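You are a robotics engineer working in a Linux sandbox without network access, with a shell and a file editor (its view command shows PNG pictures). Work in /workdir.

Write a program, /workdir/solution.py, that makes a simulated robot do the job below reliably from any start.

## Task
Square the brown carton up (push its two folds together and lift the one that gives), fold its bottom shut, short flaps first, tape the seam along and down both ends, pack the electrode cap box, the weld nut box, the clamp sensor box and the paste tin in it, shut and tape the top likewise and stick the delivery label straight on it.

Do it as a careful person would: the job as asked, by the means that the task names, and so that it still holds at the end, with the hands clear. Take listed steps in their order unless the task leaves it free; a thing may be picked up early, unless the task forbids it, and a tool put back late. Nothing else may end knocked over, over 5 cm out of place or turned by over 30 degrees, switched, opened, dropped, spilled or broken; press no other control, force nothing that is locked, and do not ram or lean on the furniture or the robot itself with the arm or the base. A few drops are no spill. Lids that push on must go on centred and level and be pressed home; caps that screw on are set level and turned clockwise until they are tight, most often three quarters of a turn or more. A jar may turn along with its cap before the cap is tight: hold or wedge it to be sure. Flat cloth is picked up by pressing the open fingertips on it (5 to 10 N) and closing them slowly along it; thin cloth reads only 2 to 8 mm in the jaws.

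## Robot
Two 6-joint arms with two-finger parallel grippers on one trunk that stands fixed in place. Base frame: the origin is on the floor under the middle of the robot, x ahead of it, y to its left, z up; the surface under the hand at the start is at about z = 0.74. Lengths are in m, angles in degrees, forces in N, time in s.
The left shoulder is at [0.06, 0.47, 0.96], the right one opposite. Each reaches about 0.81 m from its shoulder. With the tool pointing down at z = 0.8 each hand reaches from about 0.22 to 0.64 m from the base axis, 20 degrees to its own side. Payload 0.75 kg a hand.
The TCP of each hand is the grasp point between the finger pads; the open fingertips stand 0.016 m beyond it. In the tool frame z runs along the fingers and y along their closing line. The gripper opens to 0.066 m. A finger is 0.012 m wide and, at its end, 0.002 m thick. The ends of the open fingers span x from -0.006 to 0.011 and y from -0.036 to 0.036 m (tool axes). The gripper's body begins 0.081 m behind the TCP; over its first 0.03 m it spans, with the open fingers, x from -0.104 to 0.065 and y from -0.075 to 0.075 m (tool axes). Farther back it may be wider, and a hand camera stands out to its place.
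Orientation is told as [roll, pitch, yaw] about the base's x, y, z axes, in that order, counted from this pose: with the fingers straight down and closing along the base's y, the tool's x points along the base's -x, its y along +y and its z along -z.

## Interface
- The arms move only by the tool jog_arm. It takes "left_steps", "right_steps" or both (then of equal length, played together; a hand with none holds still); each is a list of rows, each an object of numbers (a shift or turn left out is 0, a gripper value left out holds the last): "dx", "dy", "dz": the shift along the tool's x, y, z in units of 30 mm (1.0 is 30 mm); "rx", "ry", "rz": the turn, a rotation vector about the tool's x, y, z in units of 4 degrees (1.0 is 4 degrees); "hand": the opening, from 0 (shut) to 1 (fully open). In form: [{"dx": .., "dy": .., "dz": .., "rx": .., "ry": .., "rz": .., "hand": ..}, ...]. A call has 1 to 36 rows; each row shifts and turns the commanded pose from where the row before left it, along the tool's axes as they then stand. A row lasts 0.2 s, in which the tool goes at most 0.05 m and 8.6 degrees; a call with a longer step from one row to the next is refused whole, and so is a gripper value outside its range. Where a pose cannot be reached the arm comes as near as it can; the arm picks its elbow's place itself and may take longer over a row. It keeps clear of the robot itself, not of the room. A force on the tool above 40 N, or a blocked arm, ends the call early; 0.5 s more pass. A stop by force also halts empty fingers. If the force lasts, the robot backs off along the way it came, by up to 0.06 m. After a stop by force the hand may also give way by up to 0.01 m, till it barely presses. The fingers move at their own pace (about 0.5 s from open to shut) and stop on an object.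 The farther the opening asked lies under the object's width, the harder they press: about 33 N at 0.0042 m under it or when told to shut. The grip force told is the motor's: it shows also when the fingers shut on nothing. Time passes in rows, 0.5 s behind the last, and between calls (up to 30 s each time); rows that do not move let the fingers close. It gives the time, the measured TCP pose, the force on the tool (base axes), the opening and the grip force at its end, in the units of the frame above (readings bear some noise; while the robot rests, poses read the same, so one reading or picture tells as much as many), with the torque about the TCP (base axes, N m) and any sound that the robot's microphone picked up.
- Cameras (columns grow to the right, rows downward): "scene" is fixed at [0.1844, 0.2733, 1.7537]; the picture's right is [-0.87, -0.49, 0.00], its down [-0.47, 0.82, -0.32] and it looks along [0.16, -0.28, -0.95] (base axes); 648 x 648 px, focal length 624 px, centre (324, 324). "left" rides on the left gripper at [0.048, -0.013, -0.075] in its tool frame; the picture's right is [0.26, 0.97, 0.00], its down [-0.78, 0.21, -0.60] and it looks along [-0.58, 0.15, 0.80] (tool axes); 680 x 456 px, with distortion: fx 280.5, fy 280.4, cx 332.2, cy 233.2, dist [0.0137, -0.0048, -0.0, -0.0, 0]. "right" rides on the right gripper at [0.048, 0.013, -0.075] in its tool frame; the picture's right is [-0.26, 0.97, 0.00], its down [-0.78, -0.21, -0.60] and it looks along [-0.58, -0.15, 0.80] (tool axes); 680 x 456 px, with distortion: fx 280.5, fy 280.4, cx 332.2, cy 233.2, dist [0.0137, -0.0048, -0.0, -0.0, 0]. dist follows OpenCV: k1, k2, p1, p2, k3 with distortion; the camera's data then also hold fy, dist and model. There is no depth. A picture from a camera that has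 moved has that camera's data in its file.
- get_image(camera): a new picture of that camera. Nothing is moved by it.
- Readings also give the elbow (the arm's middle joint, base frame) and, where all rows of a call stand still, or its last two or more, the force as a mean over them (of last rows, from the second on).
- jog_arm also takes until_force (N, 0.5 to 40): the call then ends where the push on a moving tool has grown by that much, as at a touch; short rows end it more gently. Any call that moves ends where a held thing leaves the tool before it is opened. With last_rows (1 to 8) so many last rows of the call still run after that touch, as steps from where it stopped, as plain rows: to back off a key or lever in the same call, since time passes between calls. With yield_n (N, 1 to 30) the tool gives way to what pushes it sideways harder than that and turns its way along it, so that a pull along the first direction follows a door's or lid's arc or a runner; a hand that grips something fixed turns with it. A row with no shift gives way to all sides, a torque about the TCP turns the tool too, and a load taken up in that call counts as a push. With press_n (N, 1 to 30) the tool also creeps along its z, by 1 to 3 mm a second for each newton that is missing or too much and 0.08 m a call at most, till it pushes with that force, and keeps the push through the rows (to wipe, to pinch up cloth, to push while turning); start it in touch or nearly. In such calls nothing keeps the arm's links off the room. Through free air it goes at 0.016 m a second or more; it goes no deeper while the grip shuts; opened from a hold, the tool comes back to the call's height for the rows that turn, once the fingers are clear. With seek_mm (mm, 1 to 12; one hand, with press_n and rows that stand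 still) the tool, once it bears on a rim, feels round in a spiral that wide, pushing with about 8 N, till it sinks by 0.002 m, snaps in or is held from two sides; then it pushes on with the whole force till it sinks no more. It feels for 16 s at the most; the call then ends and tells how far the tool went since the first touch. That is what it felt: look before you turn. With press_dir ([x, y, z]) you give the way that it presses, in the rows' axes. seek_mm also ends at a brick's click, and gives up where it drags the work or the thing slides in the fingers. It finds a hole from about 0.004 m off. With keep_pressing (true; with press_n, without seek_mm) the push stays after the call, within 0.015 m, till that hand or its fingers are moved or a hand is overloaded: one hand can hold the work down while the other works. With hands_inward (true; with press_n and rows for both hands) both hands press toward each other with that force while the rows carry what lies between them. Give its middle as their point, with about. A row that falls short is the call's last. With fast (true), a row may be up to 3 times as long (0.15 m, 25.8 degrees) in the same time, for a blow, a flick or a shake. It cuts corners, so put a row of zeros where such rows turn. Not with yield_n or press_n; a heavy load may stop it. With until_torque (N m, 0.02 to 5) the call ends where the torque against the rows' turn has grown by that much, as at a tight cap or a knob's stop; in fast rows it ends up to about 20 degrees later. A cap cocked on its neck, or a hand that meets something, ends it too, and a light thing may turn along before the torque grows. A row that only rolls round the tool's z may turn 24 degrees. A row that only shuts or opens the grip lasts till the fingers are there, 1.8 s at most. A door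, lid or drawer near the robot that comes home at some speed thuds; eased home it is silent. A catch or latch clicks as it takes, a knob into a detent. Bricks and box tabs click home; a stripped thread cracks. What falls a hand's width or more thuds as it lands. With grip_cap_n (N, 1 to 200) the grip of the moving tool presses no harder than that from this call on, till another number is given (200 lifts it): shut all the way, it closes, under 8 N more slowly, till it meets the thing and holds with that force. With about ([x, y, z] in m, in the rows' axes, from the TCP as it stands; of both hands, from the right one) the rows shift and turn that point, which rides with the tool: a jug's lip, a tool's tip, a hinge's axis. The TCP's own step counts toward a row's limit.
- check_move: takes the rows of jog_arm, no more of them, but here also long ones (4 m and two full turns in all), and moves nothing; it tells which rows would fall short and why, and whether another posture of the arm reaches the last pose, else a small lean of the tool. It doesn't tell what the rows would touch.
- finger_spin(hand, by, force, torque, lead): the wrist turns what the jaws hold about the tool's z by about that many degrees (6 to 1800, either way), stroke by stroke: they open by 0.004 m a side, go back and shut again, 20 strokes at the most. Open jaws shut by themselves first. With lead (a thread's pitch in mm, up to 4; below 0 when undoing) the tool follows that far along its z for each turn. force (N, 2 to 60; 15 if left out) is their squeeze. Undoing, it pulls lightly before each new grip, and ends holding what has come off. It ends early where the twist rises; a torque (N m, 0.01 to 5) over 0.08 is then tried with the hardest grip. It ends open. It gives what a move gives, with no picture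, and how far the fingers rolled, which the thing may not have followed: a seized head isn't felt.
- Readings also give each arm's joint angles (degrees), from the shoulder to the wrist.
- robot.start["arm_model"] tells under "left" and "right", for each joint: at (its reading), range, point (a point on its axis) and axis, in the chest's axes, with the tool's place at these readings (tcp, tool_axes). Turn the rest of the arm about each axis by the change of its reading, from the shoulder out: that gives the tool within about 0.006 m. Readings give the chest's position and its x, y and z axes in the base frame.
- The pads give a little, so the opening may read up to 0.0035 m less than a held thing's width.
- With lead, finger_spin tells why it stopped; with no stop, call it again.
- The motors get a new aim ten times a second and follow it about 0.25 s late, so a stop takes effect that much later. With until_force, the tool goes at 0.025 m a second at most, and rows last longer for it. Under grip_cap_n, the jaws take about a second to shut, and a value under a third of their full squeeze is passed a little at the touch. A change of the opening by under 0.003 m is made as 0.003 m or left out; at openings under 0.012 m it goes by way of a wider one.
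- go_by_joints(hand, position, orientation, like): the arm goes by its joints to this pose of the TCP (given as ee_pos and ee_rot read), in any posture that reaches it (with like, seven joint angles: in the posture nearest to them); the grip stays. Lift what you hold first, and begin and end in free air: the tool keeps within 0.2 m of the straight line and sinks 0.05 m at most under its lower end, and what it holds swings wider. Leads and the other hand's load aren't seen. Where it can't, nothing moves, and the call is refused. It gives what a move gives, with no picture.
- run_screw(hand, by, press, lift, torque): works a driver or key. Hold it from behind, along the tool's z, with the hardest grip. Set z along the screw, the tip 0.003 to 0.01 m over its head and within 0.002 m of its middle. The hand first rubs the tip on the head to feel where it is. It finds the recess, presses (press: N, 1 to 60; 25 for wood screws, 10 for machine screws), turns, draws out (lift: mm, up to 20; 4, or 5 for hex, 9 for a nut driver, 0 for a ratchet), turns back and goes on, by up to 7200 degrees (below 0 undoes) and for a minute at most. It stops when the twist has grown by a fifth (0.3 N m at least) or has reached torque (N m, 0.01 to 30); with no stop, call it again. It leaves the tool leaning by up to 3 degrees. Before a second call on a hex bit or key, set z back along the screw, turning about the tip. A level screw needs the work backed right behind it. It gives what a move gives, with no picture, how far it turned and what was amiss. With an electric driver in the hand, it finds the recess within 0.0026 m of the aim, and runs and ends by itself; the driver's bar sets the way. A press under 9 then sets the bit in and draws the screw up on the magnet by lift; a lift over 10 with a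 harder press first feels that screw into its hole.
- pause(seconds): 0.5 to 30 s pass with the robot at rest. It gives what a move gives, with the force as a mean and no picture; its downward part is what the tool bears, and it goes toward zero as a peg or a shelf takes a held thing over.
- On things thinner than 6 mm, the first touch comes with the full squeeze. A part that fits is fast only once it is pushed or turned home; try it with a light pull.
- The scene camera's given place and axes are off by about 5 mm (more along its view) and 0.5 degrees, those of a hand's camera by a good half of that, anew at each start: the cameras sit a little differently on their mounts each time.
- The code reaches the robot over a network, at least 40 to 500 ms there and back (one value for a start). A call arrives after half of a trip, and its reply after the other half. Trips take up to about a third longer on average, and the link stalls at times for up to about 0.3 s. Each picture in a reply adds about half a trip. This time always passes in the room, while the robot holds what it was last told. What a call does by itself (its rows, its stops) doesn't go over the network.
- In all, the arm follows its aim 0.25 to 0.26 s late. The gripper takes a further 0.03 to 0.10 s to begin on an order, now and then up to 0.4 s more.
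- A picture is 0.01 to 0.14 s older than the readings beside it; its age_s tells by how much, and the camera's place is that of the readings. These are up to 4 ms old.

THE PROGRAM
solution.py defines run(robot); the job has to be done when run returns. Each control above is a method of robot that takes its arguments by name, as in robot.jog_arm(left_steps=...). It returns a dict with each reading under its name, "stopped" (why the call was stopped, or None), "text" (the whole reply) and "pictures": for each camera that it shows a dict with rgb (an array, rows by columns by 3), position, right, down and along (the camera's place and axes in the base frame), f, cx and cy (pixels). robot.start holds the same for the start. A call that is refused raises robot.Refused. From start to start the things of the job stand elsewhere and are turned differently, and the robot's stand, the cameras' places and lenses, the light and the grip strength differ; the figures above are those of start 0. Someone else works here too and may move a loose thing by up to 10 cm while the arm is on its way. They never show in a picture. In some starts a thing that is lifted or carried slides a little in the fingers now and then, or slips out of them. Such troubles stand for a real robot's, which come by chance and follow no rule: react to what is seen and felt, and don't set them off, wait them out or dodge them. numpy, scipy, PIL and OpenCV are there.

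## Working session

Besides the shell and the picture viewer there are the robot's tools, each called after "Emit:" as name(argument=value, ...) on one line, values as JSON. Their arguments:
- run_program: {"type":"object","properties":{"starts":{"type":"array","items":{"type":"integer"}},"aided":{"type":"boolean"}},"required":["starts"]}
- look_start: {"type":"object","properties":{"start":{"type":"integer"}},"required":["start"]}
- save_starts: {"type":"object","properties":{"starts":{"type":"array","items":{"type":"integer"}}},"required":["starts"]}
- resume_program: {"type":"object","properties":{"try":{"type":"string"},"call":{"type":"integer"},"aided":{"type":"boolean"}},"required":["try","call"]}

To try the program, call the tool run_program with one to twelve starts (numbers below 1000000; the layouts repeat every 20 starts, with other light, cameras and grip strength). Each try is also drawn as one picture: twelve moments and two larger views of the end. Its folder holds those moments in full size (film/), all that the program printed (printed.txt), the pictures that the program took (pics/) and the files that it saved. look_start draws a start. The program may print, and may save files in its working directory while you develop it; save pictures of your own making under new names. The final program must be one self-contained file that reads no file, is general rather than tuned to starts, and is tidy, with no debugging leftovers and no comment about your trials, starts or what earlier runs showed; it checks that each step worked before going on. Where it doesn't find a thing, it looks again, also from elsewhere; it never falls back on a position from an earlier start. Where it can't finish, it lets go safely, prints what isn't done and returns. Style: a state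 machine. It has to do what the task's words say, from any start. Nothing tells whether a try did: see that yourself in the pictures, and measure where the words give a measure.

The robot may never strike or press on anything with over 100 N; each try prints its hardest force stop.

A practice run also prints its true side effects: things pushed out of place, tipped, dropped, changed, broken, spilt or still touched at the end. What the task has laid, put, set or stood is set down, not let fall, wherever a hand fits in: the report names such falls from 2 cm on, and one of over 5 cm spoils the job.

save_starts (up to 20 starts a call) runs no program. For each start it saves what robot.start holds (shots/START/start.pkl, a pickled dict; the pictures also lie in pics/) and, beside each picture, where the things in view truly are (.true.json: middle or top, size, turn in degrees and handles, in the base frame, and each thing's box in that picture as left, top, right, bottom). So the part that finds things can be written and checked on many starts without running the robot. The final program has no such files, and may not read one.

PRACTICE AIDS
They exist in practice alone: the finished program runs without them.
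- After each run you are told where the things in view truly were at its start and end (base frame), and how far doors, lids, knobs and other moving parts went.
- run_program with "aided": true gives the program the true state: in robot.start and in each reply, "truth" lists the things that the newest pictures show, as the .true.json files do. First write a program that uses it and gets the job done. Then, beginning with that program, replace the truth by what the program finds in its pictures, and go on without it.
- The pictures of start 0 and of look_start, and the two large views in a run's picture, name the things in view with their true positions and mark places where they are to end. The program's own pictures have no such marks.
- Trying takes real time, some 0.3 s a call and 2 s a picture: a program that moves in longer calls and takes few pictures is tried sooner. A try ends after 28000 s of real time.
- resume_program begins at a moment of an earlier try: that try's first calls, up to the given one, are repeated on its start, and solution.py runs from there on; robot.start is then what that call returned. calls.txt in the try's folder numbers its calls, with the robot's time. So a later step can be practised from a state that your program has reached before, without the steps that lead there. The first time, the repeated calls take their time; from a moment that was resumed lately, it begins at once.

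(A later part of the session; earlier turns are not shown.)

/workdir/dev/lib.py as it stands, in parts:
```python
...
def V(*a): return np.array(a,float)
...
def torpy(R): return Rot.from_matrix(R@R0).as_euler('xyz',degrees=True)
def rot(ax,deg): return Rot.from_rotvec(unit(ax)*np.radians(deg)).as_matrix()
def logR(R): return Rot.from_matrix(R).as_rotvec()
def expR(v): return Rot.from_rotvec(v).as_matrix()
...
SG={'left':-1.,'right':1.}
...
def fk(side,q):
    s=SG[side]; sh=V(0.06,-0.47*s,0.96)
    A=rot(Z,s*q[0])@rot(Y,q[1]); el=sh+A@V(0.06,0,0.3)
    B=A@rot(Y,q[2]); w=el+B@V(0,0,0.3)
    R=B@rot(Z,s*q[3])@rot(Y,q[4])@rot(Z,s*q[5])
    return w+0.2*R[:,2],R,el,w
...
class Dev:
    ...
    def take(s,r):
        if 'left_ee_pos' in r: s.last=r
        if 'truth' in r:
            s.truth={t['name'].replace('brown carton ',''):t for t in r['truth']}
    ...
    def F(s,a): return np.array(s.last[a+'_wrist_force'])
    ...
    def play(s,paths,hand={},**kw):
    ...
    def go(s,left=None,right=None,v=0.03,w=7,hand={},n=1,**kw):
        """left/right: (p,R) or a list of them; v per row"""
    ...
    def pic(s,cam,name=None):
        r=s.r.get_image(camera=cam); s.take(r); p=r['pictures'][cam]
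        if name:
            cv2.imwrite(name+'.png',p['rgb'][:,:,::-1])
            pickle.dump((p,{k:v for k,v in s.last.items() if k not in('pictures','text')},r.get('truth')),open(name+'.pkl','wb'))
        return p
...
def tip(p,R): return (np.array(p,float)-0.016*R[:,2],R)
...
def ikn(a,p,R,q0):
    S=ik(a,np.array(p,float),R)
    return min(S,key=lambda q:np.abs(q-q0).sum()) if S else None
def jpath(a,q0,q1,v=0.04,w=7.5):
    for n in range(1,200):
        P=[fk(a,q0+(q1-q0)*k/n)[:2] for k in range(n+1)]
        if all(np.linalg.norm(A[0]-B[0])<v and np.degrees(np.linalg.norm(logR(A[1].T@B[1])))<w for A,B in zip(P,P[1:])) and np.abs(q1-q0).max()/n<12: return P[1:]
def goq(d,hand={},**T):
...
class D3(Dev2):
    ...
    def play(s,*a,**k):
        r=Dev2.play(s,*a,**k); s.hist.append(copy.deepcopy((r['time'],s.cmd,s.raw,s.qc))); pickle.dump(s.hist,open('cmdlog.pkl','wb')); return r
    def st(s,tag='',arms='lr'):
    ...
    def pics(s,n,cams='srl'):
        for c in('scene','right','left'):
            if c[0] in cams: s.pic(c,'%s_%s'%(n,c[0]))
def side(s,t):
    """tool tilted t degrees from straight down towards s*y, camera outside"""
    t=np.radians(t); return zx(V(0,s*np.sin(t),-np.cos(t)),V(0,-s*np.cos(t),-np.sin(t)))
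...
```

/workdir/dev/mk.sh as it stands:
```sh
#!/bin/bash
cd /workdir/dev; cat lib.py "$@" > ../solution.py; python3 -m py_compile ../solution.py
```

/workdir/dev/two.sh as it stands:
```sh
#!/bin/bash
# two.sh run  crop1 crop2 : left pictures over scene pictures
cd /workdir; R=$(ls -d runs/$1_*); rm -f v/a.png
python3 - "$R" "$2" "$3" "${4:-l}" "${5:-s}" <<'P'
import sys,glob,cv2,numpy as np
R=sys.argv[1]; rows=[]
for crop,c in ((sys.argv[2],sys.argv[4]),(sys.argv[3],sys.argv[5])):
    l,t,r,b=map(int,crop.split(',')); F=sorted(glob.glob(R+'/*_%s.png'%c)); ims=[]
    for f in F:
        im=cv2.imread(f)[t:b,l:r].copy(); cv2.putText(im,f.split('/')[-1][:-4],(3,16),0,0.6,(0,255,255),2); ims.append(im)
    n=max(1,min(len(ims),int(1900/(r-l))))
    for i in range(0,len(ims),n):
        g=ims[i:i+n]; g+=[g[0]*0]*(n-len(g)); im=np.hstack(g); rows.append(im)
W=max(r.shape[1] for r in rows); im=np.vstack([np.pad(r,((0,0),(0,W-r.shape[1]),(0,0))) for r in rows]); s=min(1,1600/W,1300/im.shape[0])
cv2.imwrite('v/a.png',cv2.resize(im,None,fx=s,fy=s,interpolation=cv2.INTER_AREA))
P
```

Emit:
resume_program(try="012_start7", call=17, aided=true)

```text
start 7: the program ran to its end; ended at 59 s after 21 calls; force stops 1, the hardest at 40 N; side effects: none; picture: runs/022_start7/film.png
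truly, at the start (base frame, m): brown carton middle [0.335, -0.165, 0.742], turned -90.0 degrees; electrode cap box middle [0.25, 0.025, 0.754], turned -2.0 degrees; brown carton inside top [0.29, -0.165, 0.828], turned -90.0 degrees; weld nut box middle [0.396, 0.162, 0.759], turned -178.0 degrees; clamp sensor box middle [0.402, 0.024, 0.757], turned 55.0 degrees; paste tin middle [0.276, 0.214, 0.758], turned 58.0 degrees; delivery label middle [0.5, 0.075, 0.815], turned -90.0 degrees; brown carton back top flap middle [0.429, -0.335, 0.752], turned to 0.0 degrees (shut 90.0, open 0.0); brown carton back wall middle [0.335, -0.335, 0.752], turned to 178.0 degrees (shut 90.0, open 0.0); leaflet middle [0.669, -0.27, 0.873], turned -90.0 degrees; brown carton front top flap middle [0.429, -0.165, 0.742], turned to 0.0 degrees (shut 90.0, open 0.0); brown carton left top flap middle [0.425, -0.13, 0.749], turned to 0.0 degrees (shut 90.0, open 0.0); brown carton left wall middle [0.335, -0.13, 0.749], turned to 2.0 degrees (shut 90.0, open 0.0); brown carton back bottom flap middle [0.241, -0.335, 0.752], turned to 0.0 degrees (shut 90.0, open 0.0); red tape gun middle [0.374, -0.566, 0.769], turned 10.0 degrees; brown carton front bottom flap middle [0.241, -0.165, 0.742], turned to 0.0 degrees (shut 90.0, open 0.0)
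truly, at the end (base frame, m): brown carton middle [0.352, -0.199, 0.742], turned -91.0 degrees; electrode cap box middle [0.25, 0.025, 0.754], turned -2.0 degrees; weld nut box middle [0.396, 0.162, 0.759], turned -178.0 degrees; clamp sensor box middle [0.404, 0.024, 0.757], turned 56.0 degrees; paste tin middle [0.276, 0.214, 0.758], turned 58.0 degrees; delivery label middle [0.5, 0.075, 0.815], turned -90.0 degrees; brown carton left bottom flap middle [0.264, -0.079, 0.829], turned to 0.0 degrees (shut 90.0, open 0.0); brown carton left wall middle [0.354, -0.08, 0.829], turned to 87.5 degrees (shut 90.0, open 0.0); brown carton right wall middle [0.35, -0.324, 0.829], turned to 87.5 degrees (shut 90.0, open 0.0); brown carton right bottom flap middle [0.26, -0.323, 0.828], turned to -0.0 degrees (shut 90.0, open 0.0); brown carton right top flap middle [0.44, -0.325, 0.828], turned to -0.0 degrees (shut 90.0, open 0.0); red tape gun middle [0.374, -0.566, 0.769], turned 10.0 degrees; brown carton left top flap middle [0.444, -0.082, 0.829], turned to 0.0 degrees (shut 90.0, open 0.0); label feeder middle [0.526, 0.075, 0.777], turned -90.0 degrees; brown carton back wall middle [0.352, -0.206, 0.915], turned to 92.5 degrees (shut 90.0, open 0.0); brown carton back bottom flap middle [0.258, -0.204, 0.915], turned to 0.0 degrees (shut 90.0, open 0.0)
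truly, parts that move: brown carton back top flap turns from 90 (shut) to 0 (open) degrees: 0 at the start, 0 to 0 on the way, 0 at the end; brown carton back wall turns from 90 (shut) to 0 (open) degrees: 178 at the start, 45 to 178 on the way, 92.5 at the end; brown carton front top flap turns from 90 (shut) to 0 (open) degrees: 0 at the start, 0 to 0.1 on the way, 0.1 at the end; brown carton left top flap turns from 90 (shut) to 0 (open) degrees: 0 at the start, 0 to 0 on the way, 0 at the end; brown carton left wall turns from 90 (shut) to 0 (open) degrees: 2 at the start, 2 to 135 on the way, 87.5 at the end; brown carton back bottom flap turns from 90 (shut) to 0 (open) degrees: 0 at the start, 0 to 0 on the way, 0 at the end; brown carton front bottom flap turns from 90 (shut) to 0 (open) degrees: 0 at the start, 0 to 0.1 on the way, 0.1 at the end; brown carton right wall turns from 90 (shut) to 0 (open) degrees: 89.4 at the start, 87.5 to 135 on the way, 87.5 at the end
start t27 L[334,-24,752] F[7,-6,-4] R[328,-286,918] F[-5,-8,2] C[0.341,-0.157,0.742] -92.0 0  Lw:89
shift t30 L[329,-82,756] F[-8,13,5] R[328,-339,916] F[8,4,4] C[0.338,-0.215,0.744] -91.0 1  Lw:92
[0.     0.005  0.0013] [ 0.325 -0.332  0.913] -0.33499999999999996
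lean t32 L[329,-83,756] F[-6,12,4] R[327,-337,920] F[-8,-9,0] C[0.338,-0.216,0.744] -91.0 1  Lw:93
press t33 L[335,-80,756] F[-4,13,4] R[330,-332,919] F[-10,-11,11] C[0.342,-0.216,0.744] -92.0 1  Lw:94
left off t35 L[321,-59,752] F[7,-11,-7] R[330,-326,919] F[-6,-5,9] C[0.342,-0.216,0.742] -92.0 0  Lw:95
left away t38 L[301,98,896] F[7,-8,-4] R[330,-326,919] F[-3,-4,6] C[0.342,-0.216,0.742] -92.0 0  Lw:95
105 t40 L[300,99,896] F[7,-9,-5] R[331,-298,914] F[-4,-6,6] C[0.342,-0.216,0.742] -92.0 0  Lw:105
115 t41 L[300,99,896] F[6,-8,-4] R[330,-271,901] F[-5,-7,3] C[0.342,-0.216,0.742] -91.0 0  Lw:115
125 t43 L[300,99,896] F[5,-6,-6] R[330,-246,886] F[-6,-9,1] C[0.342,-0.215,0.742] -91.0 0  Lw:126
135 t45 L[300,99,896] F[5,-7,-4] R[330,-225,867] F[-8,-10,3] C[0.342,-0.215,0.742] -91.0 0  Lw:135
STOPPED stopped in row 4 (right hand): the force on the tool passed its limit at 40 N (the readings are from after the stop); the commanded pose is now the measured one
145 t46 L[300,99,896] F[0,-1,1] R[340,-212,869] F[2,2,3] C[0.352,-0.199,0.742] -91.0 0  Lw:134
135 t49 L[299,99,896] F[0,0,1] R[328,-221,863] F[8,11,-3] CNone None None  Lw:134
120 t51 L[299,99,896] F[-1,-1,1] R[326,-253,890] F[8,10,-3] CNone None None  Lw:120
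105 t53 L[299,99,896] F[0,-1,1] R[325,-294,908] F[7,10,-2] CNone None None  Lw:104
90 t55 L[299,99,896] F[0,-1,0] R[325,-338,915] F[9,8,-2] CNone None None  Lw:89
free t57 L[299,99,896] F[0,-1,0] R[326,-367,944] F[8,7,-2] CNone None None  Lw:88
free t58 L[299,99,896] F[0,0,1] R[325,-468,975] F[9,4,1] C[0.352,-0.199,0.742] -91.0 0  Lw:88
```

```bash
cd /workdir/dev; cat >> lib.py <<'E'
def boxc(d):
    T=d.truth
    for a,b in (('left wall','right wall'),('brown carton','back wall')):
        if a in T and b in T: return (np.array(T[a]['centre'])+T[b]['centre'])/2
def flaps(d,w='bottom'): print('    box',boxc(d),{k.split()[0][0]+k.split()[1][0]:u['now'] for k,u in d.truth.items() if 'now' in u and (w in k or abs(u['now'])>2) and k!='back wall'})
E
cat > e9.py <<'E'
def run(robot):
    d=D3(robot,7,22)
    d.pic('scene'); c=boxc(d); print(c); h=0.122
    def both(c,gap,tilt,roll=0):
        Q=rot(Y,roll); return dict(left=tip(c+Y*(h+gap/1000),Q@side(-1,tilt)),right=tip(c-Y*(h+gap/1000),Q@side(1,tilt)))
    goq(d,hand={'left':0.8,'right':0.8},**both(c+Z*0.08,50,55))
    d.go(**both(c,15,60),v=0.02); d.st('near')
    d.go(**both(c,-8,60),v=0.005); d.st('squeeze')
    c1=V(0.35,-0.17,0.93)
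    d.go(**both(c+Z*0.05,-8,70),v=0.015); d.st('lift')
    d.go(**both(c1,-8,90),v=0.015,w=5); d.st('up')
    for a in (45,90): d.go(**both(c1,-8,90,a),w=6); d.st(a)
    c1[2]=0.874
    d.go(**both(c1,-8,90,90),v=0.008); d.st('down')
    d.go(**both(c1+Z*0.003,30,90,90),v=0.008); d.pics('a','s'); d.st('free'); flaps(d)
    c=boxc(d)
    def fl(a,r=0.06,tilt=None):
        t=np.radians(a); o={}
        for n,s in SG.items():
            p=c+V(0,-s*0.118,0.047)+r*V(0,s*np.sin(t),np.cos(t))+0.003*V(0,-s*np.cos(t),np.sin(t))
            o[n]=tip(p,side(s,max(25,70-a*0.5)))
        return o
    d.go(**{k:(p-SG[k]*Y*0.03,R) for k,(p,R) in fl(0).items()},hand={'left':0.8,'right':0.8}); d.st('before')
    for a in (0,15,30,45,60,75,90):
        d.go(**fl(a),v=0.008); flaps(d)
    d.pics('b','srl')
    for a in (75,60,45,30,15):
        d.go(**fl(a),v=0.008); flaps(d)
    d.pics('c','s')
E
./mk.sh e9.py
```

```text
(no output)
```

Emit:
resume_program(try="022_start7", call=36, aided=true)

```text
start 7: the program ran to its end; ended at 102 s after 28 calls; force stops 1, the hardest at 40 N; side effects: none; picture: runs/023_start7/film.png
truly, at the start (base frame, m): brown carton middle [0.335, -0.165, 0.742], turned -90.0 degrees; electrode cap box middle [0.25, 0.025, 0.754], turned -2.0 degrees; brown carton inside top [0.29, -0.165, 0.828], turned -90.0 degrees; weld nut box middle [0.396, 0.162, 0.759], turned -178.0 degrees; clamp sensor box middle [0.402, 0.024, 0.757], turned 55.0 degrees; paste tin middle [0.276, 0.214, 0.758], turned 58.0 degrees; delivery label middle [0.5, 0.075, 0.815], turned -90.0 degrees; brown carton back top flap middle [0.429, -0.335, 0.752], turned to 0.0 degrees (shut 90.0, open 0.0); brown carton back wall middle [0.335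, -0.335, 0.752], turned to 178.0 degrees (shut 90.0, open 0.0); leaflet middle [0.669, -0.27, 0.873], turned -90.0 degrees; brown carton front top flap middle [0.429, -0.165, 0.742], turned to 0.0 degrees (shut 90.0, open 0.0); brown carton left top flap middle [0.425, -0.13, 0.749], turned to 0.0 degrees (shut 90.0, open 0.0); brown carton left wall middle [0.335, -0.13, 0.749], turned to 2.0 degrees (shut 90.0, open 0.0); brown carton back bottom flap middle [0.241, -0.335, 0.752], turned to 0.0 degrees (shut 90.0, open 0.0); red tape gun middle [0.374, -0.566, 0.769], turned 10.0 degrees; brown carton front bottom flap middle [0.241, -0.165, 0.742], turned to 0.0 degrees (shut 90.0, open 0.0)
truly, at the end (base frame, m): electrode cap box middle [0.25, 0.025, 0.754], turned -2.0 degrees; brown carton inside top [0.301, -0.121, 0.828], turned -96.0 degrees; weld nut box middle [0.396, 0.162, 0.759], turned -178.0 degrees; clamp sensor box middle [0.404, 0.043, 0.757], turned 53.0 degrees; paste tin middle [0.276, 0.214, 0.758], turned 58.0 degrees; delivery label middle [0.5, 0.075, 0.815], turned -90.0 degrees; brown carton back wall middle [0.333, -0.242, 0.87], turned to 133.2 degrees (shut 90.0, open 0.0); brown carton back top flap middle [0.427, -0.252, 0.87], turned to 0.1 degrees (shut 90.0, open 0.0); brown carton left wall middle [0.353, -0.063, 0.807], turned to 46.8 degrees (shut 90.0, open 0.0); brown carton back bottom flap middle [0.24, -0.231, 0.869], turned to 0.1 degrees (shut 90.0, open 0.0); brown carton left bottom flap middle [0.263, -0.054, 0.806], turned to 1.6 degrees (shut 90.0, open 0.0); brown carton left top flap middle [0.442, -0.073, 0.807], turned to 0.0 degrees (shut 90.0, open 0.0); brown carton right bottom flap middle [0.237,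 -0.295, 0.804], turned to -0.0 degrees (shut 90.0, open 0.0); brown carton front bottom flap middle [0.252, -0.116, 0.742], turned to 0.6 degrees (shut 90.0, open 0.0); brown carton front top flap middle [0.439, -0.136, 0.742], turned to 1.0 degrees (shut 90.0, open 0.0); label feeder middle [0.526, 0.075, 0.777], turned -90.0 degrees
truly, parts that move: brown carton back top flap turns from 90 (shut) to 0 (open) degrees: 0 at the start, 0 to 0.1 on the way, 0.1 at the end; brown carton back wall turns from 90 (shut) to 0 (open) degrees: 178 at the start, 45 to 178 on the way, 133.2 at the end; brown carton front top flap turns from 90 (shut) to 0 (open) degrees: 0 at the start, 0 to 1 on the way, 1 at the end; brown carton left top flap turns from 90 (shut) to 0 (open) degrees: 0 at the start, 0 to 0 on the way, 0 at the end; brown carton left wall turns from 90 (shut) to 0 (open) degrees: 2 at the start, 2 to 135 on the way, 46.8 at the end; brown carton back bottom flap turns from 90 (shut) to 0 (open) degrees: 0 at the start, 0 to 0.1 on the way, 0.1 at the end; brown carton front bottom flap turns from 90 (shut) to 0 (open) degrees: 0 at the start, 0 to 0.6 on the way, 0.6 at the end; brown carton right wall turns from 90 (shut) to 0 (open) degrees: 89.4 at the start, 48.5 to 135 on the way, 48.5 at the end
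[ 0.352 -0.202  0.829]
near t66 L[352,-50,833] F[-6,9,5] R[353,-352,838] F[2,-1,4] C[0.352,-0.199,0.742] -91.0 0  Lw:88
squeeze t68 L[365,-64,829] F[-7,18,6] R[356,-340,835] F[5,-10,-2] C[0.349,-0.199,0.742] -91.0 0  Lw:88
lift t69 L[358,-68,863] F[9,-8,-8] R[350,-332,880] F[2,-2,-7] C[0.348,-0.226,0.758] -90.0 8  Lw:111
up t71 L[356,-38,911] F[8,-6,-9] R[352,-304,930] F[3,-4,2] C[0.33,-0.205,0.799] -93.0 12  Lw:113
45 t73 L[353,-39,913] F[2,0,-8] R[352,-303,930] F[-1,-2,2] C[0.342,-0.186,0.794] -97.0 18  Lw:115
90 t76 L[353,-39,914] F[1,-1,-5] R[351,-302,930] F[3,-2,2] C[0.348,-0.174,0.794] -105.0 26  Lw:118
down t78 L[370,-27,871] F[-6,17,8] R[352,-306,879] F[-8,-7,11] C[0.354,-0.166,0.771] -107.0 13  Lw:104
free t80 L[349,-4,862] F[7,-7,-10] R[347,-335,876] F[-6,2,5] C[0.344,-0.171,0.742] -101.0 0  Lw:88
    box [ 0.3425 -0.174   0.829 ] {'lw': 87.6, 'rw': 87.6, 'lb': 0.0, 'rb': -0.0, 'bb': 0.1}
before t84 L[343,-10,930] F[9,-8,-8] R[343,-339,939] F[9,-3,-4] C[0.344,-0.171,0.742] -101.0 0  Lw:88
    box [ 0.3425 -0.1745  0.829 ] {'lw': 87.5, 'rw': 87.5, 'lb': 0.0, 'bb': 0.1, 'rb': -0.0, 'fb': 0.6}
    box [ 0.3425 -0.1745  0.829 ] {'rw': 87.5, 'lw': 87.5, 'lb': 0.0, 'bb': 0.1, 'rb': -0.0, 'fb': 0.6}
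    box [ 0.3425 -0.1745  0.829 ] {'rw': 87.1, 'lw': 87.1, 'lb': 0.0, 'bb': 0.1, 'rb': -0.0, 'fb': 0.6}
    box [ 0.3385 -0.1985  0.824 ] {'lw': 70.7, 'bb': 0.1, 'rw': 70.7, 'lb': 0.0, 'rb': -0.0, 'fb': 0.6}
    box [ 0.3395 -0.1925  0.8205] {'lw': 64.3, 'bb': 0.1, 'rw': 64.3, 'lb': 0.0, 'rb': -0.0, 'fb': 0.6}
    box [ 0.34  -0.187  0.814] {'lw': 56.2, 'bb': 0.1, 'rw': 56.2, 'lb': 0.0, 'rb': -0.0, 'fb': 0.6}
    box [ 0.3395 -0.1825  0.8075] {'lw': 48.6, 'bb': 0.1, 'rw': 48.6, 'lb': 1.7, 'rb': -0.0, 'fb': 0.6}
    box None {'lw': 46.2, 'bb': 0.1, 'lb': 1.6, 'rb': -0.0, 'fb': 0.6}
    box None {'lw': 46.8, 'bb': 0.1, 'lb': 1.6, 'rb': -0.0, 'fb': 0.6}
    box None {'lw': 46.8, 'bb': 0.1, 'lb': 1.6, 'rb': -0.0, 'fb': 0.6}
    box None {'lw': 46.8, 'bb': 0.1, 'lb': 1.6, 'rb': -0.0, 'fb': 0.6}
    box None {'lw': 46.8, 'bb': 0.1, 'lb': 1.6, 'rb': -0.0, 'fb': 0.6}
```

```bash
cd /workdir; tail -4 runs/022_start7/calls.txt; dev/two.sh 023 0,0,680,456 200,150,620,600 '[lr]'
```

```text
35 56.8 s jog_arm
36 58.4 s jog_arm
37 58.7 s get_image
38 59.2 s get_image
```

View /workdir/v/a.png

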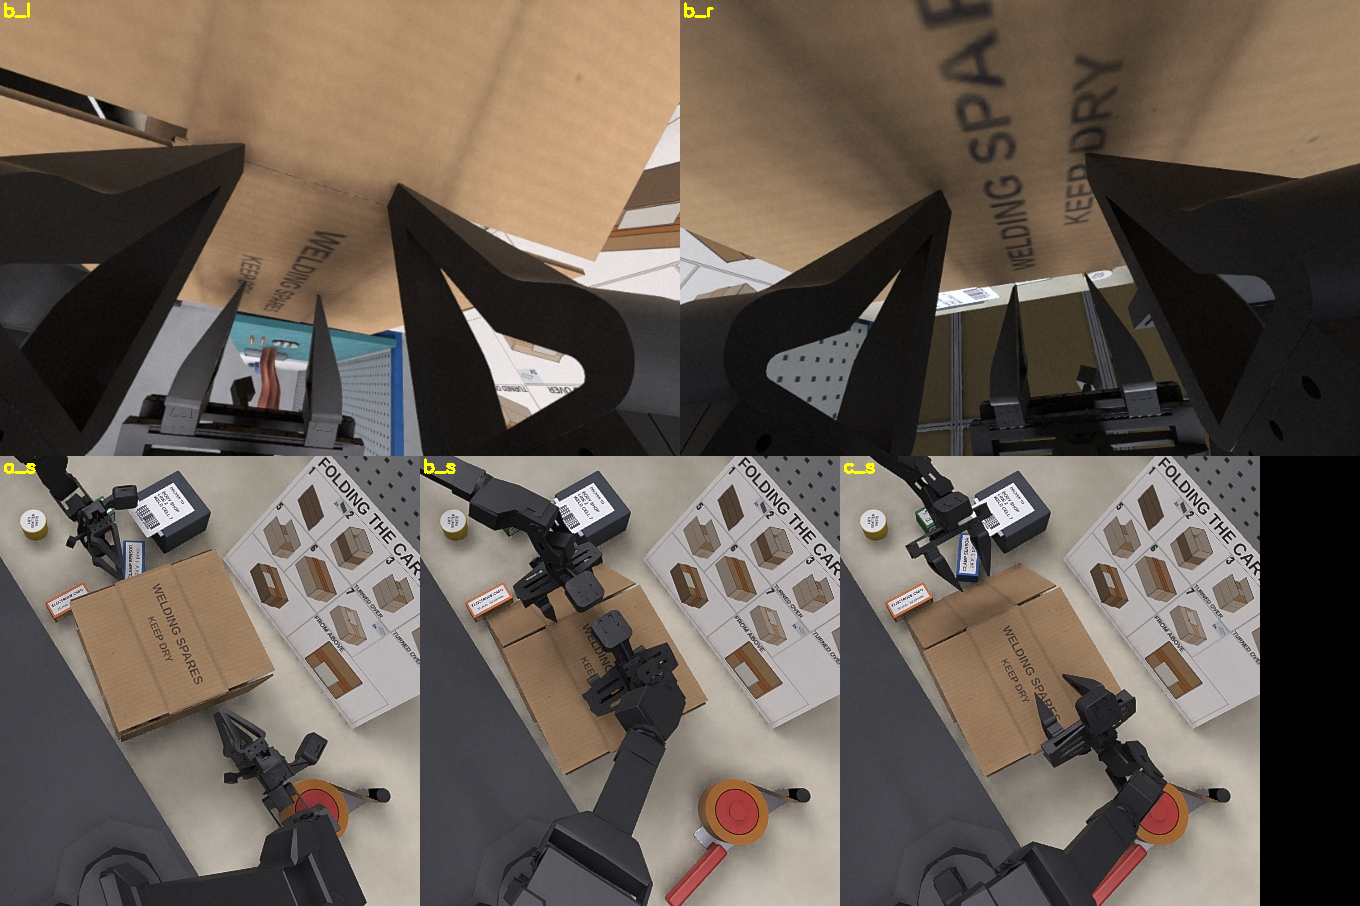

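```bash
cd /workdir/dev; cat > e10.py <<'E'
def run(robot):
    d=Dev(robot); rng=np.random.default_rng(1); log=[]
    qc={a:ikn(a,*d.cmd[a],d.q(a)) for a in SG}
    def move(T):
        paths={}
        for a,q in T.items(): paths[a]=jpath(a,qc[a],q)
        n=max(map(len,paths.values()))
        r=d.play({a:P+[P[-1]]*(n-len(P)) for a,P in paths.items()})
        for a in T: log.append((a,qc[a].copy(),T[a].copy(),d.q(a),d.F(a),r['stopped'])); qc[a]=T[a]
    for ph in (0,1):
        yl,yr=((0.15,0.35),(-0.35,-0.15)) if ph==0 else ((-0.15,0.05),(-0.6,-0.45))
        for k in range(9):
            T={}
            for a,yy in (('left',yl),('right',yr)):
                while True:
                    p=V(rng.uniform(.3,.45),rng.uniform(*yy),rng.uniform(.9,1.02)); R=rot(Z,rng.uniform(-15,15))@side(SG[a],rng.uniform(10,80))@rot(Z,rng.uniform(-80,80))
                    q=ikn(a,p,R,qc[a])
                    if q is not None and q[4]>25 and q[2]>25 and abs(q[3])<130: break
                T[a]=q
            move(T)
            for s in (2,2,0.6): move({a:qc[a]+rng.choice([-1,1],6)*s*rng.uniform(0.7,1.3,6)*V(1,1,1,2,2,2) for a in SG})
    pickle.dump(log,open('log.pkl','wb'))
E
./mk.sh e10.py
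```

```text
(no output)
```

Emit:
run_program(starts=[7,3])

```text
start 7: the program ran to its end; ended at 146 s after 74 calls; force stops 0; side effects: none; picture: runs/024_start7/film.png
truly, at the start (base frame, m): brown carton middle [0.335, -0.165, 0.742], turned -90.0 degrees; electrode cap box middle [0.25, 0.025, 0.754], turned -2.0 degrees; brown carton inside top [0.29, -0.165, 0.828], turned -90.0 degrees; weld nut box middle [0.396, 0.162, 0.759], turned -178.0 degrees; clamp sensor box middle [0.402, 0.024, 0.757], turned 55.0 degrees; paste tin middle [0.276, 0.214, 0.758], turned 58.0 degrees; delivery label middle [0.5, 0.075, 0.815], turned -90.0 degrees; brown carton back top flap middle [0.429, -0.335, 0.752], turned to 0.0 degrees (shut 90.0, open 0.0); brown carton back wall middle [0.335, -0.335, 0.752], turned to 178.0 degrees (shut 90.0, open 0.0); leaflet middle [0.669, -0.27, 0.873], turned -90.0 degrees; brown carton front top flap middle [0.429, -0.165, 0.742], turned to 0.0 degrees (shut 90.0, open 0.0); brown carton left top flap middle [0.425, -0.13, 0.749], turned to 0.0 degrees (shut 90.0, open 0.0); brown carton left wall middle [0.335, -0.13, 0.749], turned to 2.0 degrees (shut 90.0, open 0.0); brown carton back bottom flap middle [0.241, -0.335, 0.752], turned to 0.0 degrees (shut 90.0, open 0.0); red tape gun middle [0.374, -0.566, 0.769], turned 10.0 degrees; brown carton front bottom flap middle [0.241, -0.165, 0.742], turned to 0.0 degrees (shut 90.0, open 0.0)
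truly, at the end (base frame, m): brown carton middle [0.335, -0.165, 0.742], turned -90.0 degrees; electrode cap box middle [0.25, 0.025, 0.754], turned -2.0 degrees; brown carton inside top [0.29, -0.165, 0.828], turned -90.0 degrees; weld nut box middle [0.396, 0.162, 0.759], turned -178.0 degrees; clamp sensor box middle [0.402, 0.024, 0.757], turned 55.0 degrees; paste tin middle [0.276, 0.214, 0.758], turned 58.0 degrees; delivery label middle [0.5, 0.075, 0.815], turned -90.0 degrees; red tape gun middle [0.374, -0.566, 0.769], turned 10.0 degrees; brown carton left top flap middle [0.425, -0.13, 0.749], turned to 0.0 degrees (shut 90.0, open 0.0); brown carton left wall middle [0.335, -0.13, 0.749], turned to 2.0 degrees (shut 90.0, open 0.0); brown carton front top flap middle [0.429, -0.165, 0.742], turned to 0.0 degrees (shut 90.0, open 0.0); brown carton right top flap middle [0.425, -0.37, 0.745], turned to -0.0 degrees (shut 90.0, open 0.0); brown carton right wall middle [0.335, -0.37, 0.745], turned to 2.0 degrees (shut 90.0, open 0.0); label feeder middle [0.526, 0.075, 0.777], turned -90.0 degrees; brown carton left bottom flap middle [0.245, -0.13, 0.749], turned to 0.0 degrees (shut 90.0, open 0.0); brown carton back top flap middle [0.429, -0.335, 0.752], turned to 0.0 degrees (shut 90.0, open 0.0)
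truly, parts that move: brown carton back top flap turns from 90 (shut) to 0 (open) degrees: 0 at the start, 0 to 0 on the way, 0 at the end; brown carton back wall turns from 90 (shut) to 0 (open) degrees: 178 at the start, 178 to 178 on the way, 178 at the end; brown carton front top flap turns from 90 (shut) to 0 (open) degrees: 0 at the start, 0 to 0 on the way, 0 at the end; brown carton left top flap turns from 90 (shut) to 0 (open) degrees: 0 at the start, 0 to 0 on the way, 0 at the end; brown carton left wall turns from 90 (shut) to 0 (open) degrees: 2 at the start, 2 to 2 on the way, 2 at the end; brown carton back bottom flap turns from 90 (shut) to 0 (open) degrees: 0 at the start, 0 to 0 on the way, 0 at the end; brown carton front bottom flap turns from 90 (shut) to 0 (open) degrees: 0 at the start, 0 to 0 on the way, 0 at the end; brown carton left bottom flap turns from 90 (shut) to 0 (open) degrees: 0 at the start, 0 to 0 on the way, 0 at the end

start 3: the program ran to its end; ended at 152 s after 74 calls; force stops 0; side effects: none; picture: runs/024_start3/film.png
truly, at the start (base frame, m): brown carton middle [0.498, -0.149, 0.742], turned -102.0 degrees; electrode cap box middle [0.34, 0.07, 0.754], turned -29.0 degrees; brown carton inside top [0.455, -0.139, 0.828], turned -102.0 degrees; weld nut box middle [0.461, 0.052, 0.759], turned 93.0 degrees; clamp sensor box middle [0.491, 0.183, 0.757], turned -98.0 degrees; paste tin middle [0.407, 0.206, 0.758], turned 131.0 degrees; delivery label middle [0.65, 0.08, 0.815], turned -78.0 degrees; brown carton left bottom flap middle [0.418, -0.095, 0.749], turned to 0.0 degrees (shut 90.0, open 0.0); brown carton front bottom flap middle [0.406, -0.129, 0.742], turned to 0.0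 degrees (shut 90.0, open 0.0); brown carton back bottom flap middle [0.37, -0.295, 0.752], turned to 0.0 degrees (shut 90.0, open 0.0); brown carton left wall middle [0.506, -0.114, 0.749], turned to 2.0 degrees (shut 90.0, open 0.0); brown carton back wall middle [0.462, -0.315, 0.752], turned to 178.0 degrees (shut 90.0, open 0.0); brown carton left top flap middle [0.593, -0.133, 0.749], turned to 0.0 degrees (shut 90.0, open 0.0); brown carton front top flap middle [0.59, -0.169, 0.742], turned to 0.0 degrees (shut 90.0, open 0.0); brown carton back top flap middle [0.554, -0.335, 0.752], turned to 0.0 degrees (shut 90.0, open 0.0); label feeder middle [0.676, 0.085, 0.777], turned -78.0 degrees
truly, at the end (base frame, m): brown carton middle [0.498, -0.149, 0.742], turned -102.0 degrees; electrode cap box middle [0.34, 0.07, 0.754], turned -29.0 degrees; brown carton inside top [0.455, -0.139, 0.828], turned -102.0 degrees; weld nut box middle [0.461, 0.052, 0.759], turned 93.0 degrees; clamp sensor box middle [0.491, 0.183, 0.757], turned -98.0 degrees; paste tin middle [0.407, 0.206, 0.758], turned 131.0 degrees; delivery label middle [0.65, 0.08, 0.815], turned -78.0 degrees; red tape gun middle [0.453, -0.571, 0.769], turned 5.0 degrees; brown carton left bottom flap middle [0.418, -0.095, 0.749], turned to 0.0 degrees (shut 90.0, open 0.0); brown carton front bottom flap middle [0.406, -0.129, 0.742], turned to 0.0 degrees (shut 90.0, open 0.0); brown carton left wall middle [0.506, -0.114, 0.749], turned to 2.0 degrees (shut 90.0, open 0.0); brown carton right wall middle [0.455, -0.349, 0.745], turned to 2.0 degrees (shut 90.0, open 0.0); brown carton back bottom flap middle [0.37, -0.295, 0.752], turned to 0.0 degrees (shut 90.0, open 0.0); brown carton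 left top flap middle [0.593, -0.133, 0.749], turned to 0.0 degrees (shut 90.0, open 0.0); brown carton right bottom flap middle [0.367, -0.33, 0.745], turned to -0.0 degrees (shut 90.0, open 0.0); brown carton front top flap middle [0.59, -0.169, 0.742], turned to 0.0 degrees (shut 90.0, open 0.0)
truly, parts that move: brown carton left bottom flap turns from 90 (shut) to 0 (open) degrees: 0 at the start, 0 to 0 on the way, 0 at the end; brown carton front bottom flap turns from 90 (shut) to 0 (open) degrees: 0 at the start, 0 to 0 on the way, 0 at the end; brown carton back bottom flap turns from 90 (shut) to 0 (open) degrees: 0 at the start, 0 to 0 on the way, 0 at the end; brown carton left wall turns from 90 (shut) to 0 (open) degrees: 2 at the start, 2 to 2 on the way, 2 at the end; brown carton back wall turns from 90 (shut) to 0 (open) degrees: 178 at the start, 178 to 178 on the way, 178 at the end; brown carton left top flap turns from 90 (shut) to 0 (open) degrees: 0 at the start, 0 to 0 on the way, 0 at the end; brown carton front top flap turns from 90 (shut) to 0 (open) degrees: 0 at the start, 0 to 0 on the way, 0 at the end; brown carton back top flap turns from 90 (shut) to 0 (open) degrees: 0 at the start, 0 to 0 on the way, 0 at the end
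```

```bash
cd /workdir; ls -la --time-style=full-iso runs/024*/log.pkl runs/024*/calls.txt; python3 - <<'E'
import pickle,glob,numpy as np,cv2
im=np.full((600,1500,3),255,np.uint8)
for r,f in enumerate(sorted(glob.glob('runs/024*/log.pkl'))):
    L=pickle.load(open(f,'rb'))
    for j in range(6):
        cv2.line(im,(j*250,r*300+150),(j*250+240,r*300+150),(200,200,200)); cv2.line(im,(j*250+125,r*300),(j*250+125,r*300+290),(200,200,200))
        for k in(-2,-1,1,2): cv2.line(im,(j*250+115,r*300+150+k*60),(j*250+135,r*300+150+k*60),(100,100,100))
        for a,q0,q1,qm,F,st in L:
            x=np.clip(q1[j]-q0[j],-6,6); e=qm[j]-q1[j]
            cv2.circle(im,(int(j*250+125+x*18),int(r*300+150-e*60)),2,(255,0,0) if a=='left' else (0,0,255),-1)
cv2.imwrite('v/a.png',im)
E
```

```text
-rw-r--r-- 1 agent agent  1345 1970-01-01 00:00:00.000000000 +0000 runs/024_start3/calls.txt
-rw-r--r-- 1 agent agent 42469 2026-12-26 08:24:59.484905755 +0000 runs/024_start3/log.pkl
-rw-r--r-- 1 agent agent  1343 1970-01-01 00:00:00.000000000 +0000 runs/024_start7/calls.txt
-rw-r--r-- 1 agent agent 42469 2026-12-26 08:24:59.783903657 +0000 runs/024_start7/log.pkl
```

View /workdir/v/a.png

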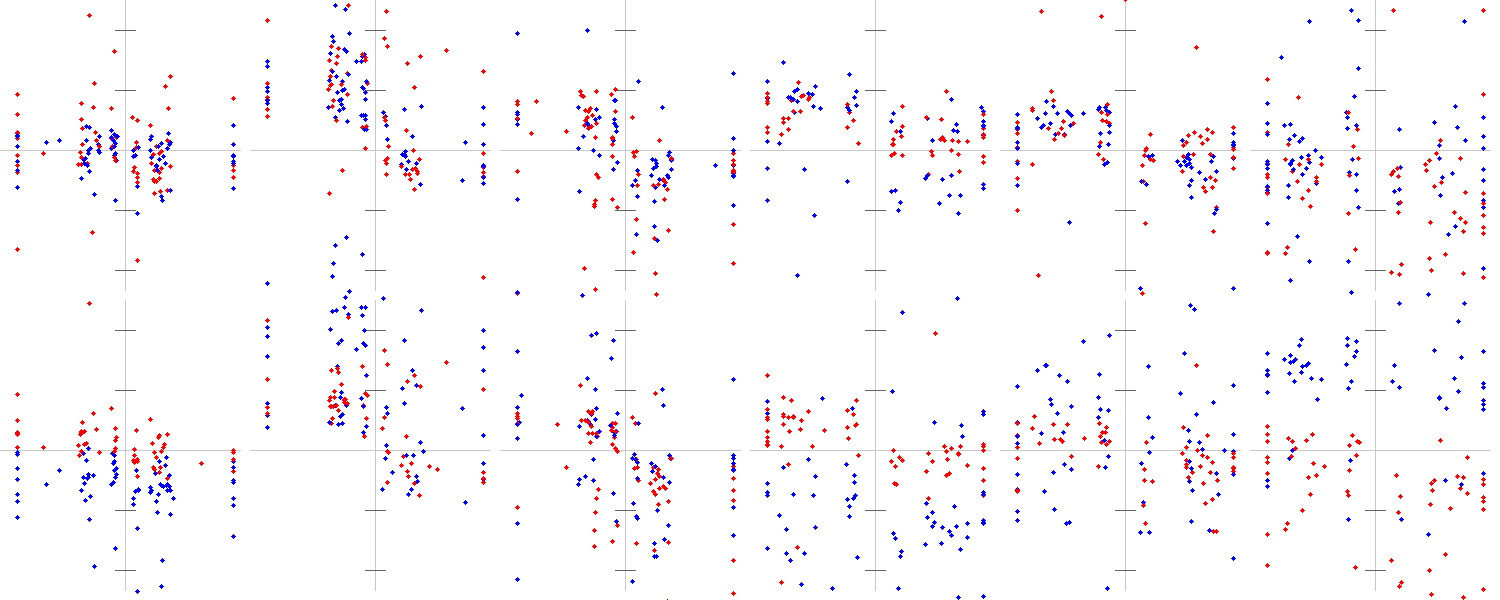

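```bash
cd /workdir/dev; cat > fric.py <<'E'
from lib import *
import glob,sys
from scipy.optimize import least_squares
def grav(a,q):
    def U(q):
        p,R,e,w=fk(a,q); return 9.81*(0.8*(e[2]+.96)/2*1+0.9*(e[2]+w[2])/2+0.75*(w+R@V(-0.015,0,0.095))[2])
    return np.array([(U(q+np.eye(6)[k]*.01)-U(q))/np.radians(.01) for k in range(6)])
for f in sorted(glob.glob('/workdir/runs/%s*/log.pkl'%sys.argv[1])):
    L=pickle.load(open(f,'rb'))
    for a in SG:
        l=[x for x in L if x[0]==a]; P=[fk(a,x[2])[:2] for x in l]; G=np.array([grav(a,x[2]) for x in l]); Qm=np.array([x[3] for x in l]); o=fk(a,l[0][1])[0]
        def res(x,out=False):
            Rg=expR(np.radians(x[3:6])); Q=np.array([ikn(a,o+Rg@(p-o)+x[:3]/1000,Rg@R,u[2]) for (p,R),u in zip(P,l)])
            s=np.zeros(6); E=[]; prev=l[0][1]
            for q,g in zip(Q,G):
                dl=x[6:12]+x[18:24]*np.abs(g); s=np.clip(s-(q-prev),-dl,dl); prev=q; E.append(s+x[12:18]*g)
            r=Qm-Q-np.array(E)
            return (r,Q,np.array(E)) if out else np.r_[r.ravel(),x[12:]*0.05]
        s=least_squares(res,np.r_[np.zeros(6),np.full(6,.3),np.zeros(12)],loss='soft_l1',f_scale=0.1,diff_step=None,x_scale=1.0); x=s.x; r,Q,E=res(x,True)
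        pe=np.array([fk(a,qm)[0]-fk(a,q+e)[0] for qm,q,e in zip(Qm,Q,E)])*1000
        print(f[-16:-8],a,'T',x[:6].round(1),'fr',x[6:12].round(2),'g',x[12:18].round(3),'fg',x[18:].round(3),'\n    res',r.std(0).round(2),'mm',pe.std(0).round(1),'G',G.min(0).round(1),G.max(0).round(1))
E
python3 fric.py 024
```

```text
4_start3 left T [ 0.3 -0.2  9.2 -0.8 -1.2 -0. ] fr [ 0.11  0.54  0.35 -0.15  0.21  0.28] g [ 0.    -0.206 -0.142 -0.285 -0.238 -0.56 ] fg [ 0.     0.032  0.018  0.86   0.355 -1.439] 
    res [0.33 0.29 1.04 2.35 0.55 1.23] mm [ 5.6  7.3 10.2] G [-0.  -9.1 -4.   0.1 -0.5 -0.1] [ 0.  -2.2 -2.7  0.6  0.5  0.1]Traceback (most recent call last):
  File "/workdir/dev/fric.py", line 19, in <module>
    s=least_squares(res,np.r_[np.zeros(6),np.full(6,.3),np.zeros(12)],loss='soft_l1',f_scale=0.1,diff_step=None,x_scale=1.0); x=s.x; r,Q,E=res(x,True)
    return func(*args, **kwargs)
    vector_fun = VectorFunction(
        fun_wrapped,
    ...<6 lines>...
        workers=workers
    )
    self._update_fun()
    ~~~~~~~~~~~~~~~~^^
    self.f = self.fun_wrapped(xp_copy(self.x))
             ~~~~~~~~~~~~~~~~^^^^^^^^^^^^^^^^^
    return np.atleast_1d(self.fun(x))
                         ~~~~~~~~^^^
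    return self.f(x, *self.args, **self.kwargs)
           ~~~~~~^^^^^^^^^^^^^^^^^^^^^^^^^^^^^^
  File "/workdir/dev/fric.py", line 13, in res
    Rg=expR(np.radians(x[3:6])); Q=np.array([ikn(a,o+Rg@(p-o)+x[:3]/1000,Rg@R,u[2]) for (p,R),u in zip(P,l)])
                                   ~~~~~~~~^^^^^^^^^^^^^^^^^^^^^^^^^^^^^^^^^^^^^^^^^^^^^^^^^^^^^^^^^^^^^^^^^^
ValueError: setting an array element with a sequence. The requested array has an inhomogeneous shape after 1 dimensions. The detected shape was (72,) + inhomogeneous part.
```

```bash
cd /workdir/dev; python3 - <<'E'
from lib import *
L=pickle.load(open('/workdir/runs/024_start7/log.pkl','rb'))
for a in SG:
  l=[x for x in L if x[0]==a]
  for i,x in enumerate(l):
    if i%4==0 or i<4:
        p,R=fk(a,x[2])[:2]; pm,Rm=fk(a,x[3])[:2]
        print(a[0],i,x[2].round().astype(int),(x[3]-x[2]).round(1),((pm-p)*1000).round().astype(int),np.degrees(logR(Rm@R.T)).round(1))
E
```

```text
l 0 [  5  -2 128  40  51 -84] [-0.   0.8 -0.1  0.6  0.5 -0.5] [-1 -2 -3] [-0.5  0.8 -0.2]
l 1 [  7  -4 126  43  47 -89] [-0.2  0.7  0.6  0.5  0.3 -0. ] [-4  0 -7] [-0.3  1.6  0.3]
l 2 [  5  -1 123  41  43 -85] [-0.1 -0.1  0.4  0.9  0.8 -0.5] [-4 -2 -1] [-0.8  0.7 -0.3]
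l 3 [  4  -2 124  42  42 -83] [-0.1  0.4 -0.2  1.   0.7 -1.2] [ 0 -3  0] [-0.6  0.2 -0.8]
l 4 [ 26 -12 118  18  62 -54] [-0.5  0.6  0.5  0.8 -0.  -0.4] [-1  1 -5] [-0.2  1.1  0.4]
l 8 [   1    7  109   57   67 -173] [-0.1 -0.2  0.9  0.6 -0.  -0.6] [-3  0 -2] [-0.5  0.2 -0. ]
l 12 [  19    2  132   82   62 -145] [-0.2  0.4 -0.2 -0.7 -1.2  1.1] [ 4  2 -5] [1.3 0.6 1. ]
l 16 [  23   18  120   97   46 -106] [-0.8 -0.5  0.7 -1.2 -0.7  0.8] [ 0  8 -3] [1.1 0.4 0.7]
l 20 [ 33  10  92  18  63 -74] [-0.5  1.6  0.2 -0.6  0.3  1. ] [  3   5 -14] [1.5 1.8 1.3]
l 24 [ 24   8 100  34  66 -94] [-0.3 -0.  -0.3 -1.2 -0.   1.3] [4 4 0] [ 1.  -0.1  1.1]
l 28 [  3   9  95  36  83 -99] [-0.5 -0.4  0.4 -0.7 -0.   0.7] [-1  5 -1] [0.8 0.4 0.9]
l 32 [  -5   10  112   64   75 -131] [-0.3 -0.9 -0.1 -1.2 -0.4  1.6] [0 4 3] [1.2 0.3 0.8]
l 36 [  56   42   54   39   48 -120] [-0.8  1.3 -1.2 -1.6  1.1  1.6] [ 10   5 -11] [1.7 0.5 1.1]
l 40 [  55   25   93   62   30 -103] [-0.5  2.  -1.  -3.4  0.2  3. ] [  7   3 -19] [2.6 0.7 0.6]
l 44 [  43   31   77   58   55 -128] [-0.7  0.2  0.4 -1.1 -0.4  1.3] [ 7  7 -8] [1.4 0.5 1.5]
l 48 [59 43 44 15 52 49] [-0.9  2.  -2.2 -0.8  1.8  0.7] [ 12   4 -12] [1.6 0.6 1. ]
l 52 [ 58  35  57  12  65 -45] [-0.6  2.8 -1.4 -0.7  1.1  1.2] [  8   3 -22] [2.4 1.2 1.4]
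l 56 [  43   38   95  106   55 -159] [-0.9  1.7 -0.3 -1.2 -1.   1. ] [  8   6 -19] [2.3 1.1 1. ]
l 60 [ 53  42  45  11  69 -10] [-0.3  0.7  1.6 -5.  -1.8  0.8] [ 16  11 -18] [ 3.3 -3.3  1.5]
l 64 [ 44  26  80  45  58 -29] [-1.1  1.9  1.2 -8.9 -1.2  5.8] [ 19  26 -41] [ 8.7 -0.8  3.7]
l 68 [ 53  45  47  33  51 -34] [-1.4  1.7  2.6 -8.1  0.1  3.8] [ 25  27 -50] [ 8.2 -1.1  3.6]
r 0 [   5    6  124   79   59 -116] [ 0.3  0.7 -0.3 -0.   0.  -0.2] [ 0  2 -3] [-0.1  0.3  0.4]
r 1 [   3    4  122   76   55 -111] [-0.1  0.9  0.3  0.1  0.4 -0.1] [-2  0 -7] [0.2 1.2 0.3]
r 2 [   1    2  119   80   59 -107] [ 0.1  0.8  0.5 -0.2 -0.  -0.4] [-2  1 -9] [-0.3  0.9  0.4]
r 3 [   1    3  120   81   58 -108] [-0.2  0.4 -0.2 -0.1  0.4 -0.1] [ 0 -1 -1] [0.1 0.2 0.3]
r 4 [  7   6 119  71  56 -46] [-0.  -0.3  0.4  0.5  0.2 -0.9] [-2  0  1] [ 0.3 -0.4  0.3]
r 8 [  22   10  111   29   53 -143] [-0.  -0.4  0.4  0.1 -0.1 -0.4] [-2 -1  1] [ 0.1 -0.2  0.2]
r 12 [  14   12  115   80   59 -160] [ 0.3 -0.1 -0.9 -0.8  0.2  0.3] [1 2 4] [-0.2 -0.8  0.7]
r 16 [  18   13  113   56   45 -164] [-0.2  1.   0.1  0.2  0.4 -0.3] [-2 -1 -8] [-0.1  1.2  0.1]
r 20 [   7   -8  130   50   63 -104] [ 0.3  0.6 -0.5  0.1 -0.4 -0.6] [ 3  1 -1] [-0.1 -0.5  0.4]
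r 24 [ -5  -4 131  68  88 160] [ 0.3 -0.3  0.4  0.1 -0.1 -0.8] [-2  1  0] [ 0.1 -0.7  0.4]
r 28 [ 17   8 111  34  50 -34] [-0.2 -0.5  0.6  0.3  0.2  0.1] [-3 -1  1] [ 0.3  0.4 -0.3]
r 32 [   6   17  127   95   66 -102] [ 0.3 -0.5 -0.7 -0.5 -0.1  0.4] [1 2 5] [-0.1 -0.8  0.6]
r 36 [-20  10  97  41  92 168] [ 0.   0.7  0.6  0.5 -0.3 -0.5] [ 0  2 -6] [0.8 0.6 0. ]
r 40 [-21   3 107  33  94 -92] [ 0.   1.4 -0.8  0.1 -0.7 -1.4] [ 7 -2 -5] [ 0.1 -0.9  0.7]
r 44 [-45   8 123  54 104 -65] [ 0.5  1.5 -1.8 -0.3  0.2 -2.3] [ 5 -4 -2] [-0.6 -2.3  1.5]
r 48 [ -23    3  104   40   83 -142] [-0.4  1.2  0.5  0.7 -0.7 -1.9] [ 2 -2 -9] [ 0.6 -0.4  0.5]
r 52 [-38  27 118  61  95 -98] [ 0.9  1.  -2.4  0.1  0.2 -1. ] [ 9 -1  0] [-0.8 -2.1  1.2]
r 56 [ -36   17  105   45  111 -174] [ 0.5  2.2 -1.   0.1 -0.3 -0.1] [ 5 -1 -9] [0.6 0.7 0.3]
r 60 [ -47   29   99   45  120 -129] [ 3.3  2.9 -2.6 -3.7  5.4  7.3] [-5  7 -1] [ 1.5 10.5  7.4]
r 64 [-23  21  99  48  96 -80] [ 5.9  8.9  2.7 -8.7  4.   5.9] [-46  27 -64] [-1.8 20.4 10.1]
r 68 [-29  13  96  18  88 166] [ 7.9 10.3 -0.3 -9.7  7.5  3.7] [-27  28 -56] [-1.1 20.7 10. ]
```

```bash
cd /workdir/dev; cat > e10.py <<'E'
def run(robot):
    d=Dev(robot); rng=np.random.default_rng(2); log=[]
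    qc={a:ikn(a,*d.cmd[a],d.q(a)) for a in SG}
    def notes(r,tag):
        t=[l for l in r['text'].split('\n') if not l.startswith(('left_','right_','chest','time','truth')) and 'allow a turn' not in l]
        if t: print(tag,t)
    def absolute(a):
        p,R=fk(a,qc[a])[:2]; t0=d.last['time']
        r=robot.go_by_joints(hand=a,position=p.tolist(),orientation=torpy(R).tolist(),like=np.insert(qc[a],2,0).tolist()); q0=d.q(a); d.take(r); notes(r,'gbj'); print(a,'dt',r['time']-t0,(d.q(a)-q0).round(1),(d.q(a)-qc[a]).round(1)); d.cmd[a]=(p,R)
    def move(T):
        paths={}
        for a,q in T.items(): paths[a]=jpath(a,qc[a],q)
        n=max(map(len,paths.values()))
        r=d.play({a:P+[P[-1]]*(n-len(P)) for a,P in paths.items()}); notes(r,len(log)//2)
        for a in T: log.append((a,qc[a].copy(),T[a].copy(),d.q(a),d.F(a),r['stopped'])); qc[a]=T[a]
    for a in SG: absolute(a)
    for ph in (0,1):
        yl,yr=((0.15,0.35),(-0.3,-0.1)) if ph==0 else ((-0.15,0.05),(-0.6,-0.45))
        for k in range(8):
            T={}
            for a,yy in (('left',yl),('right',yr)):
                while True:
                    p=V(rng.uniform(.3,.45),rng.uniform(*yy),rng.uniform(.9,1.02)); R=rot(Z,rng.uniform(-15,15))@side(SG[a],rng.uniform(10,80))@rot(Z,rng.uniform(-80,80))
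                    q=ikn(a,p,R,qc[a])
                    if q is not None and 25<q[4]<100 and q[2]>35 and abs(q[3])<130 and abs(q[5])<145 and q[1]<55: break
                T[a]=q
            move(T)
            for s in (2,2,0.6): move({a:qc[a]+rng.choice([-1,1],6)*s*rng.uniform(0.7,1.3,6)*V(1,1,1,2,2,2) for a in SG})
    for a in SG: print((d.q(a)-qc[a]).round(1)); absolute(a)
    pickle.dump(log,open('log.pkl','wb'))
E
./mk.sh e10.py
```

```text
(no output)
```

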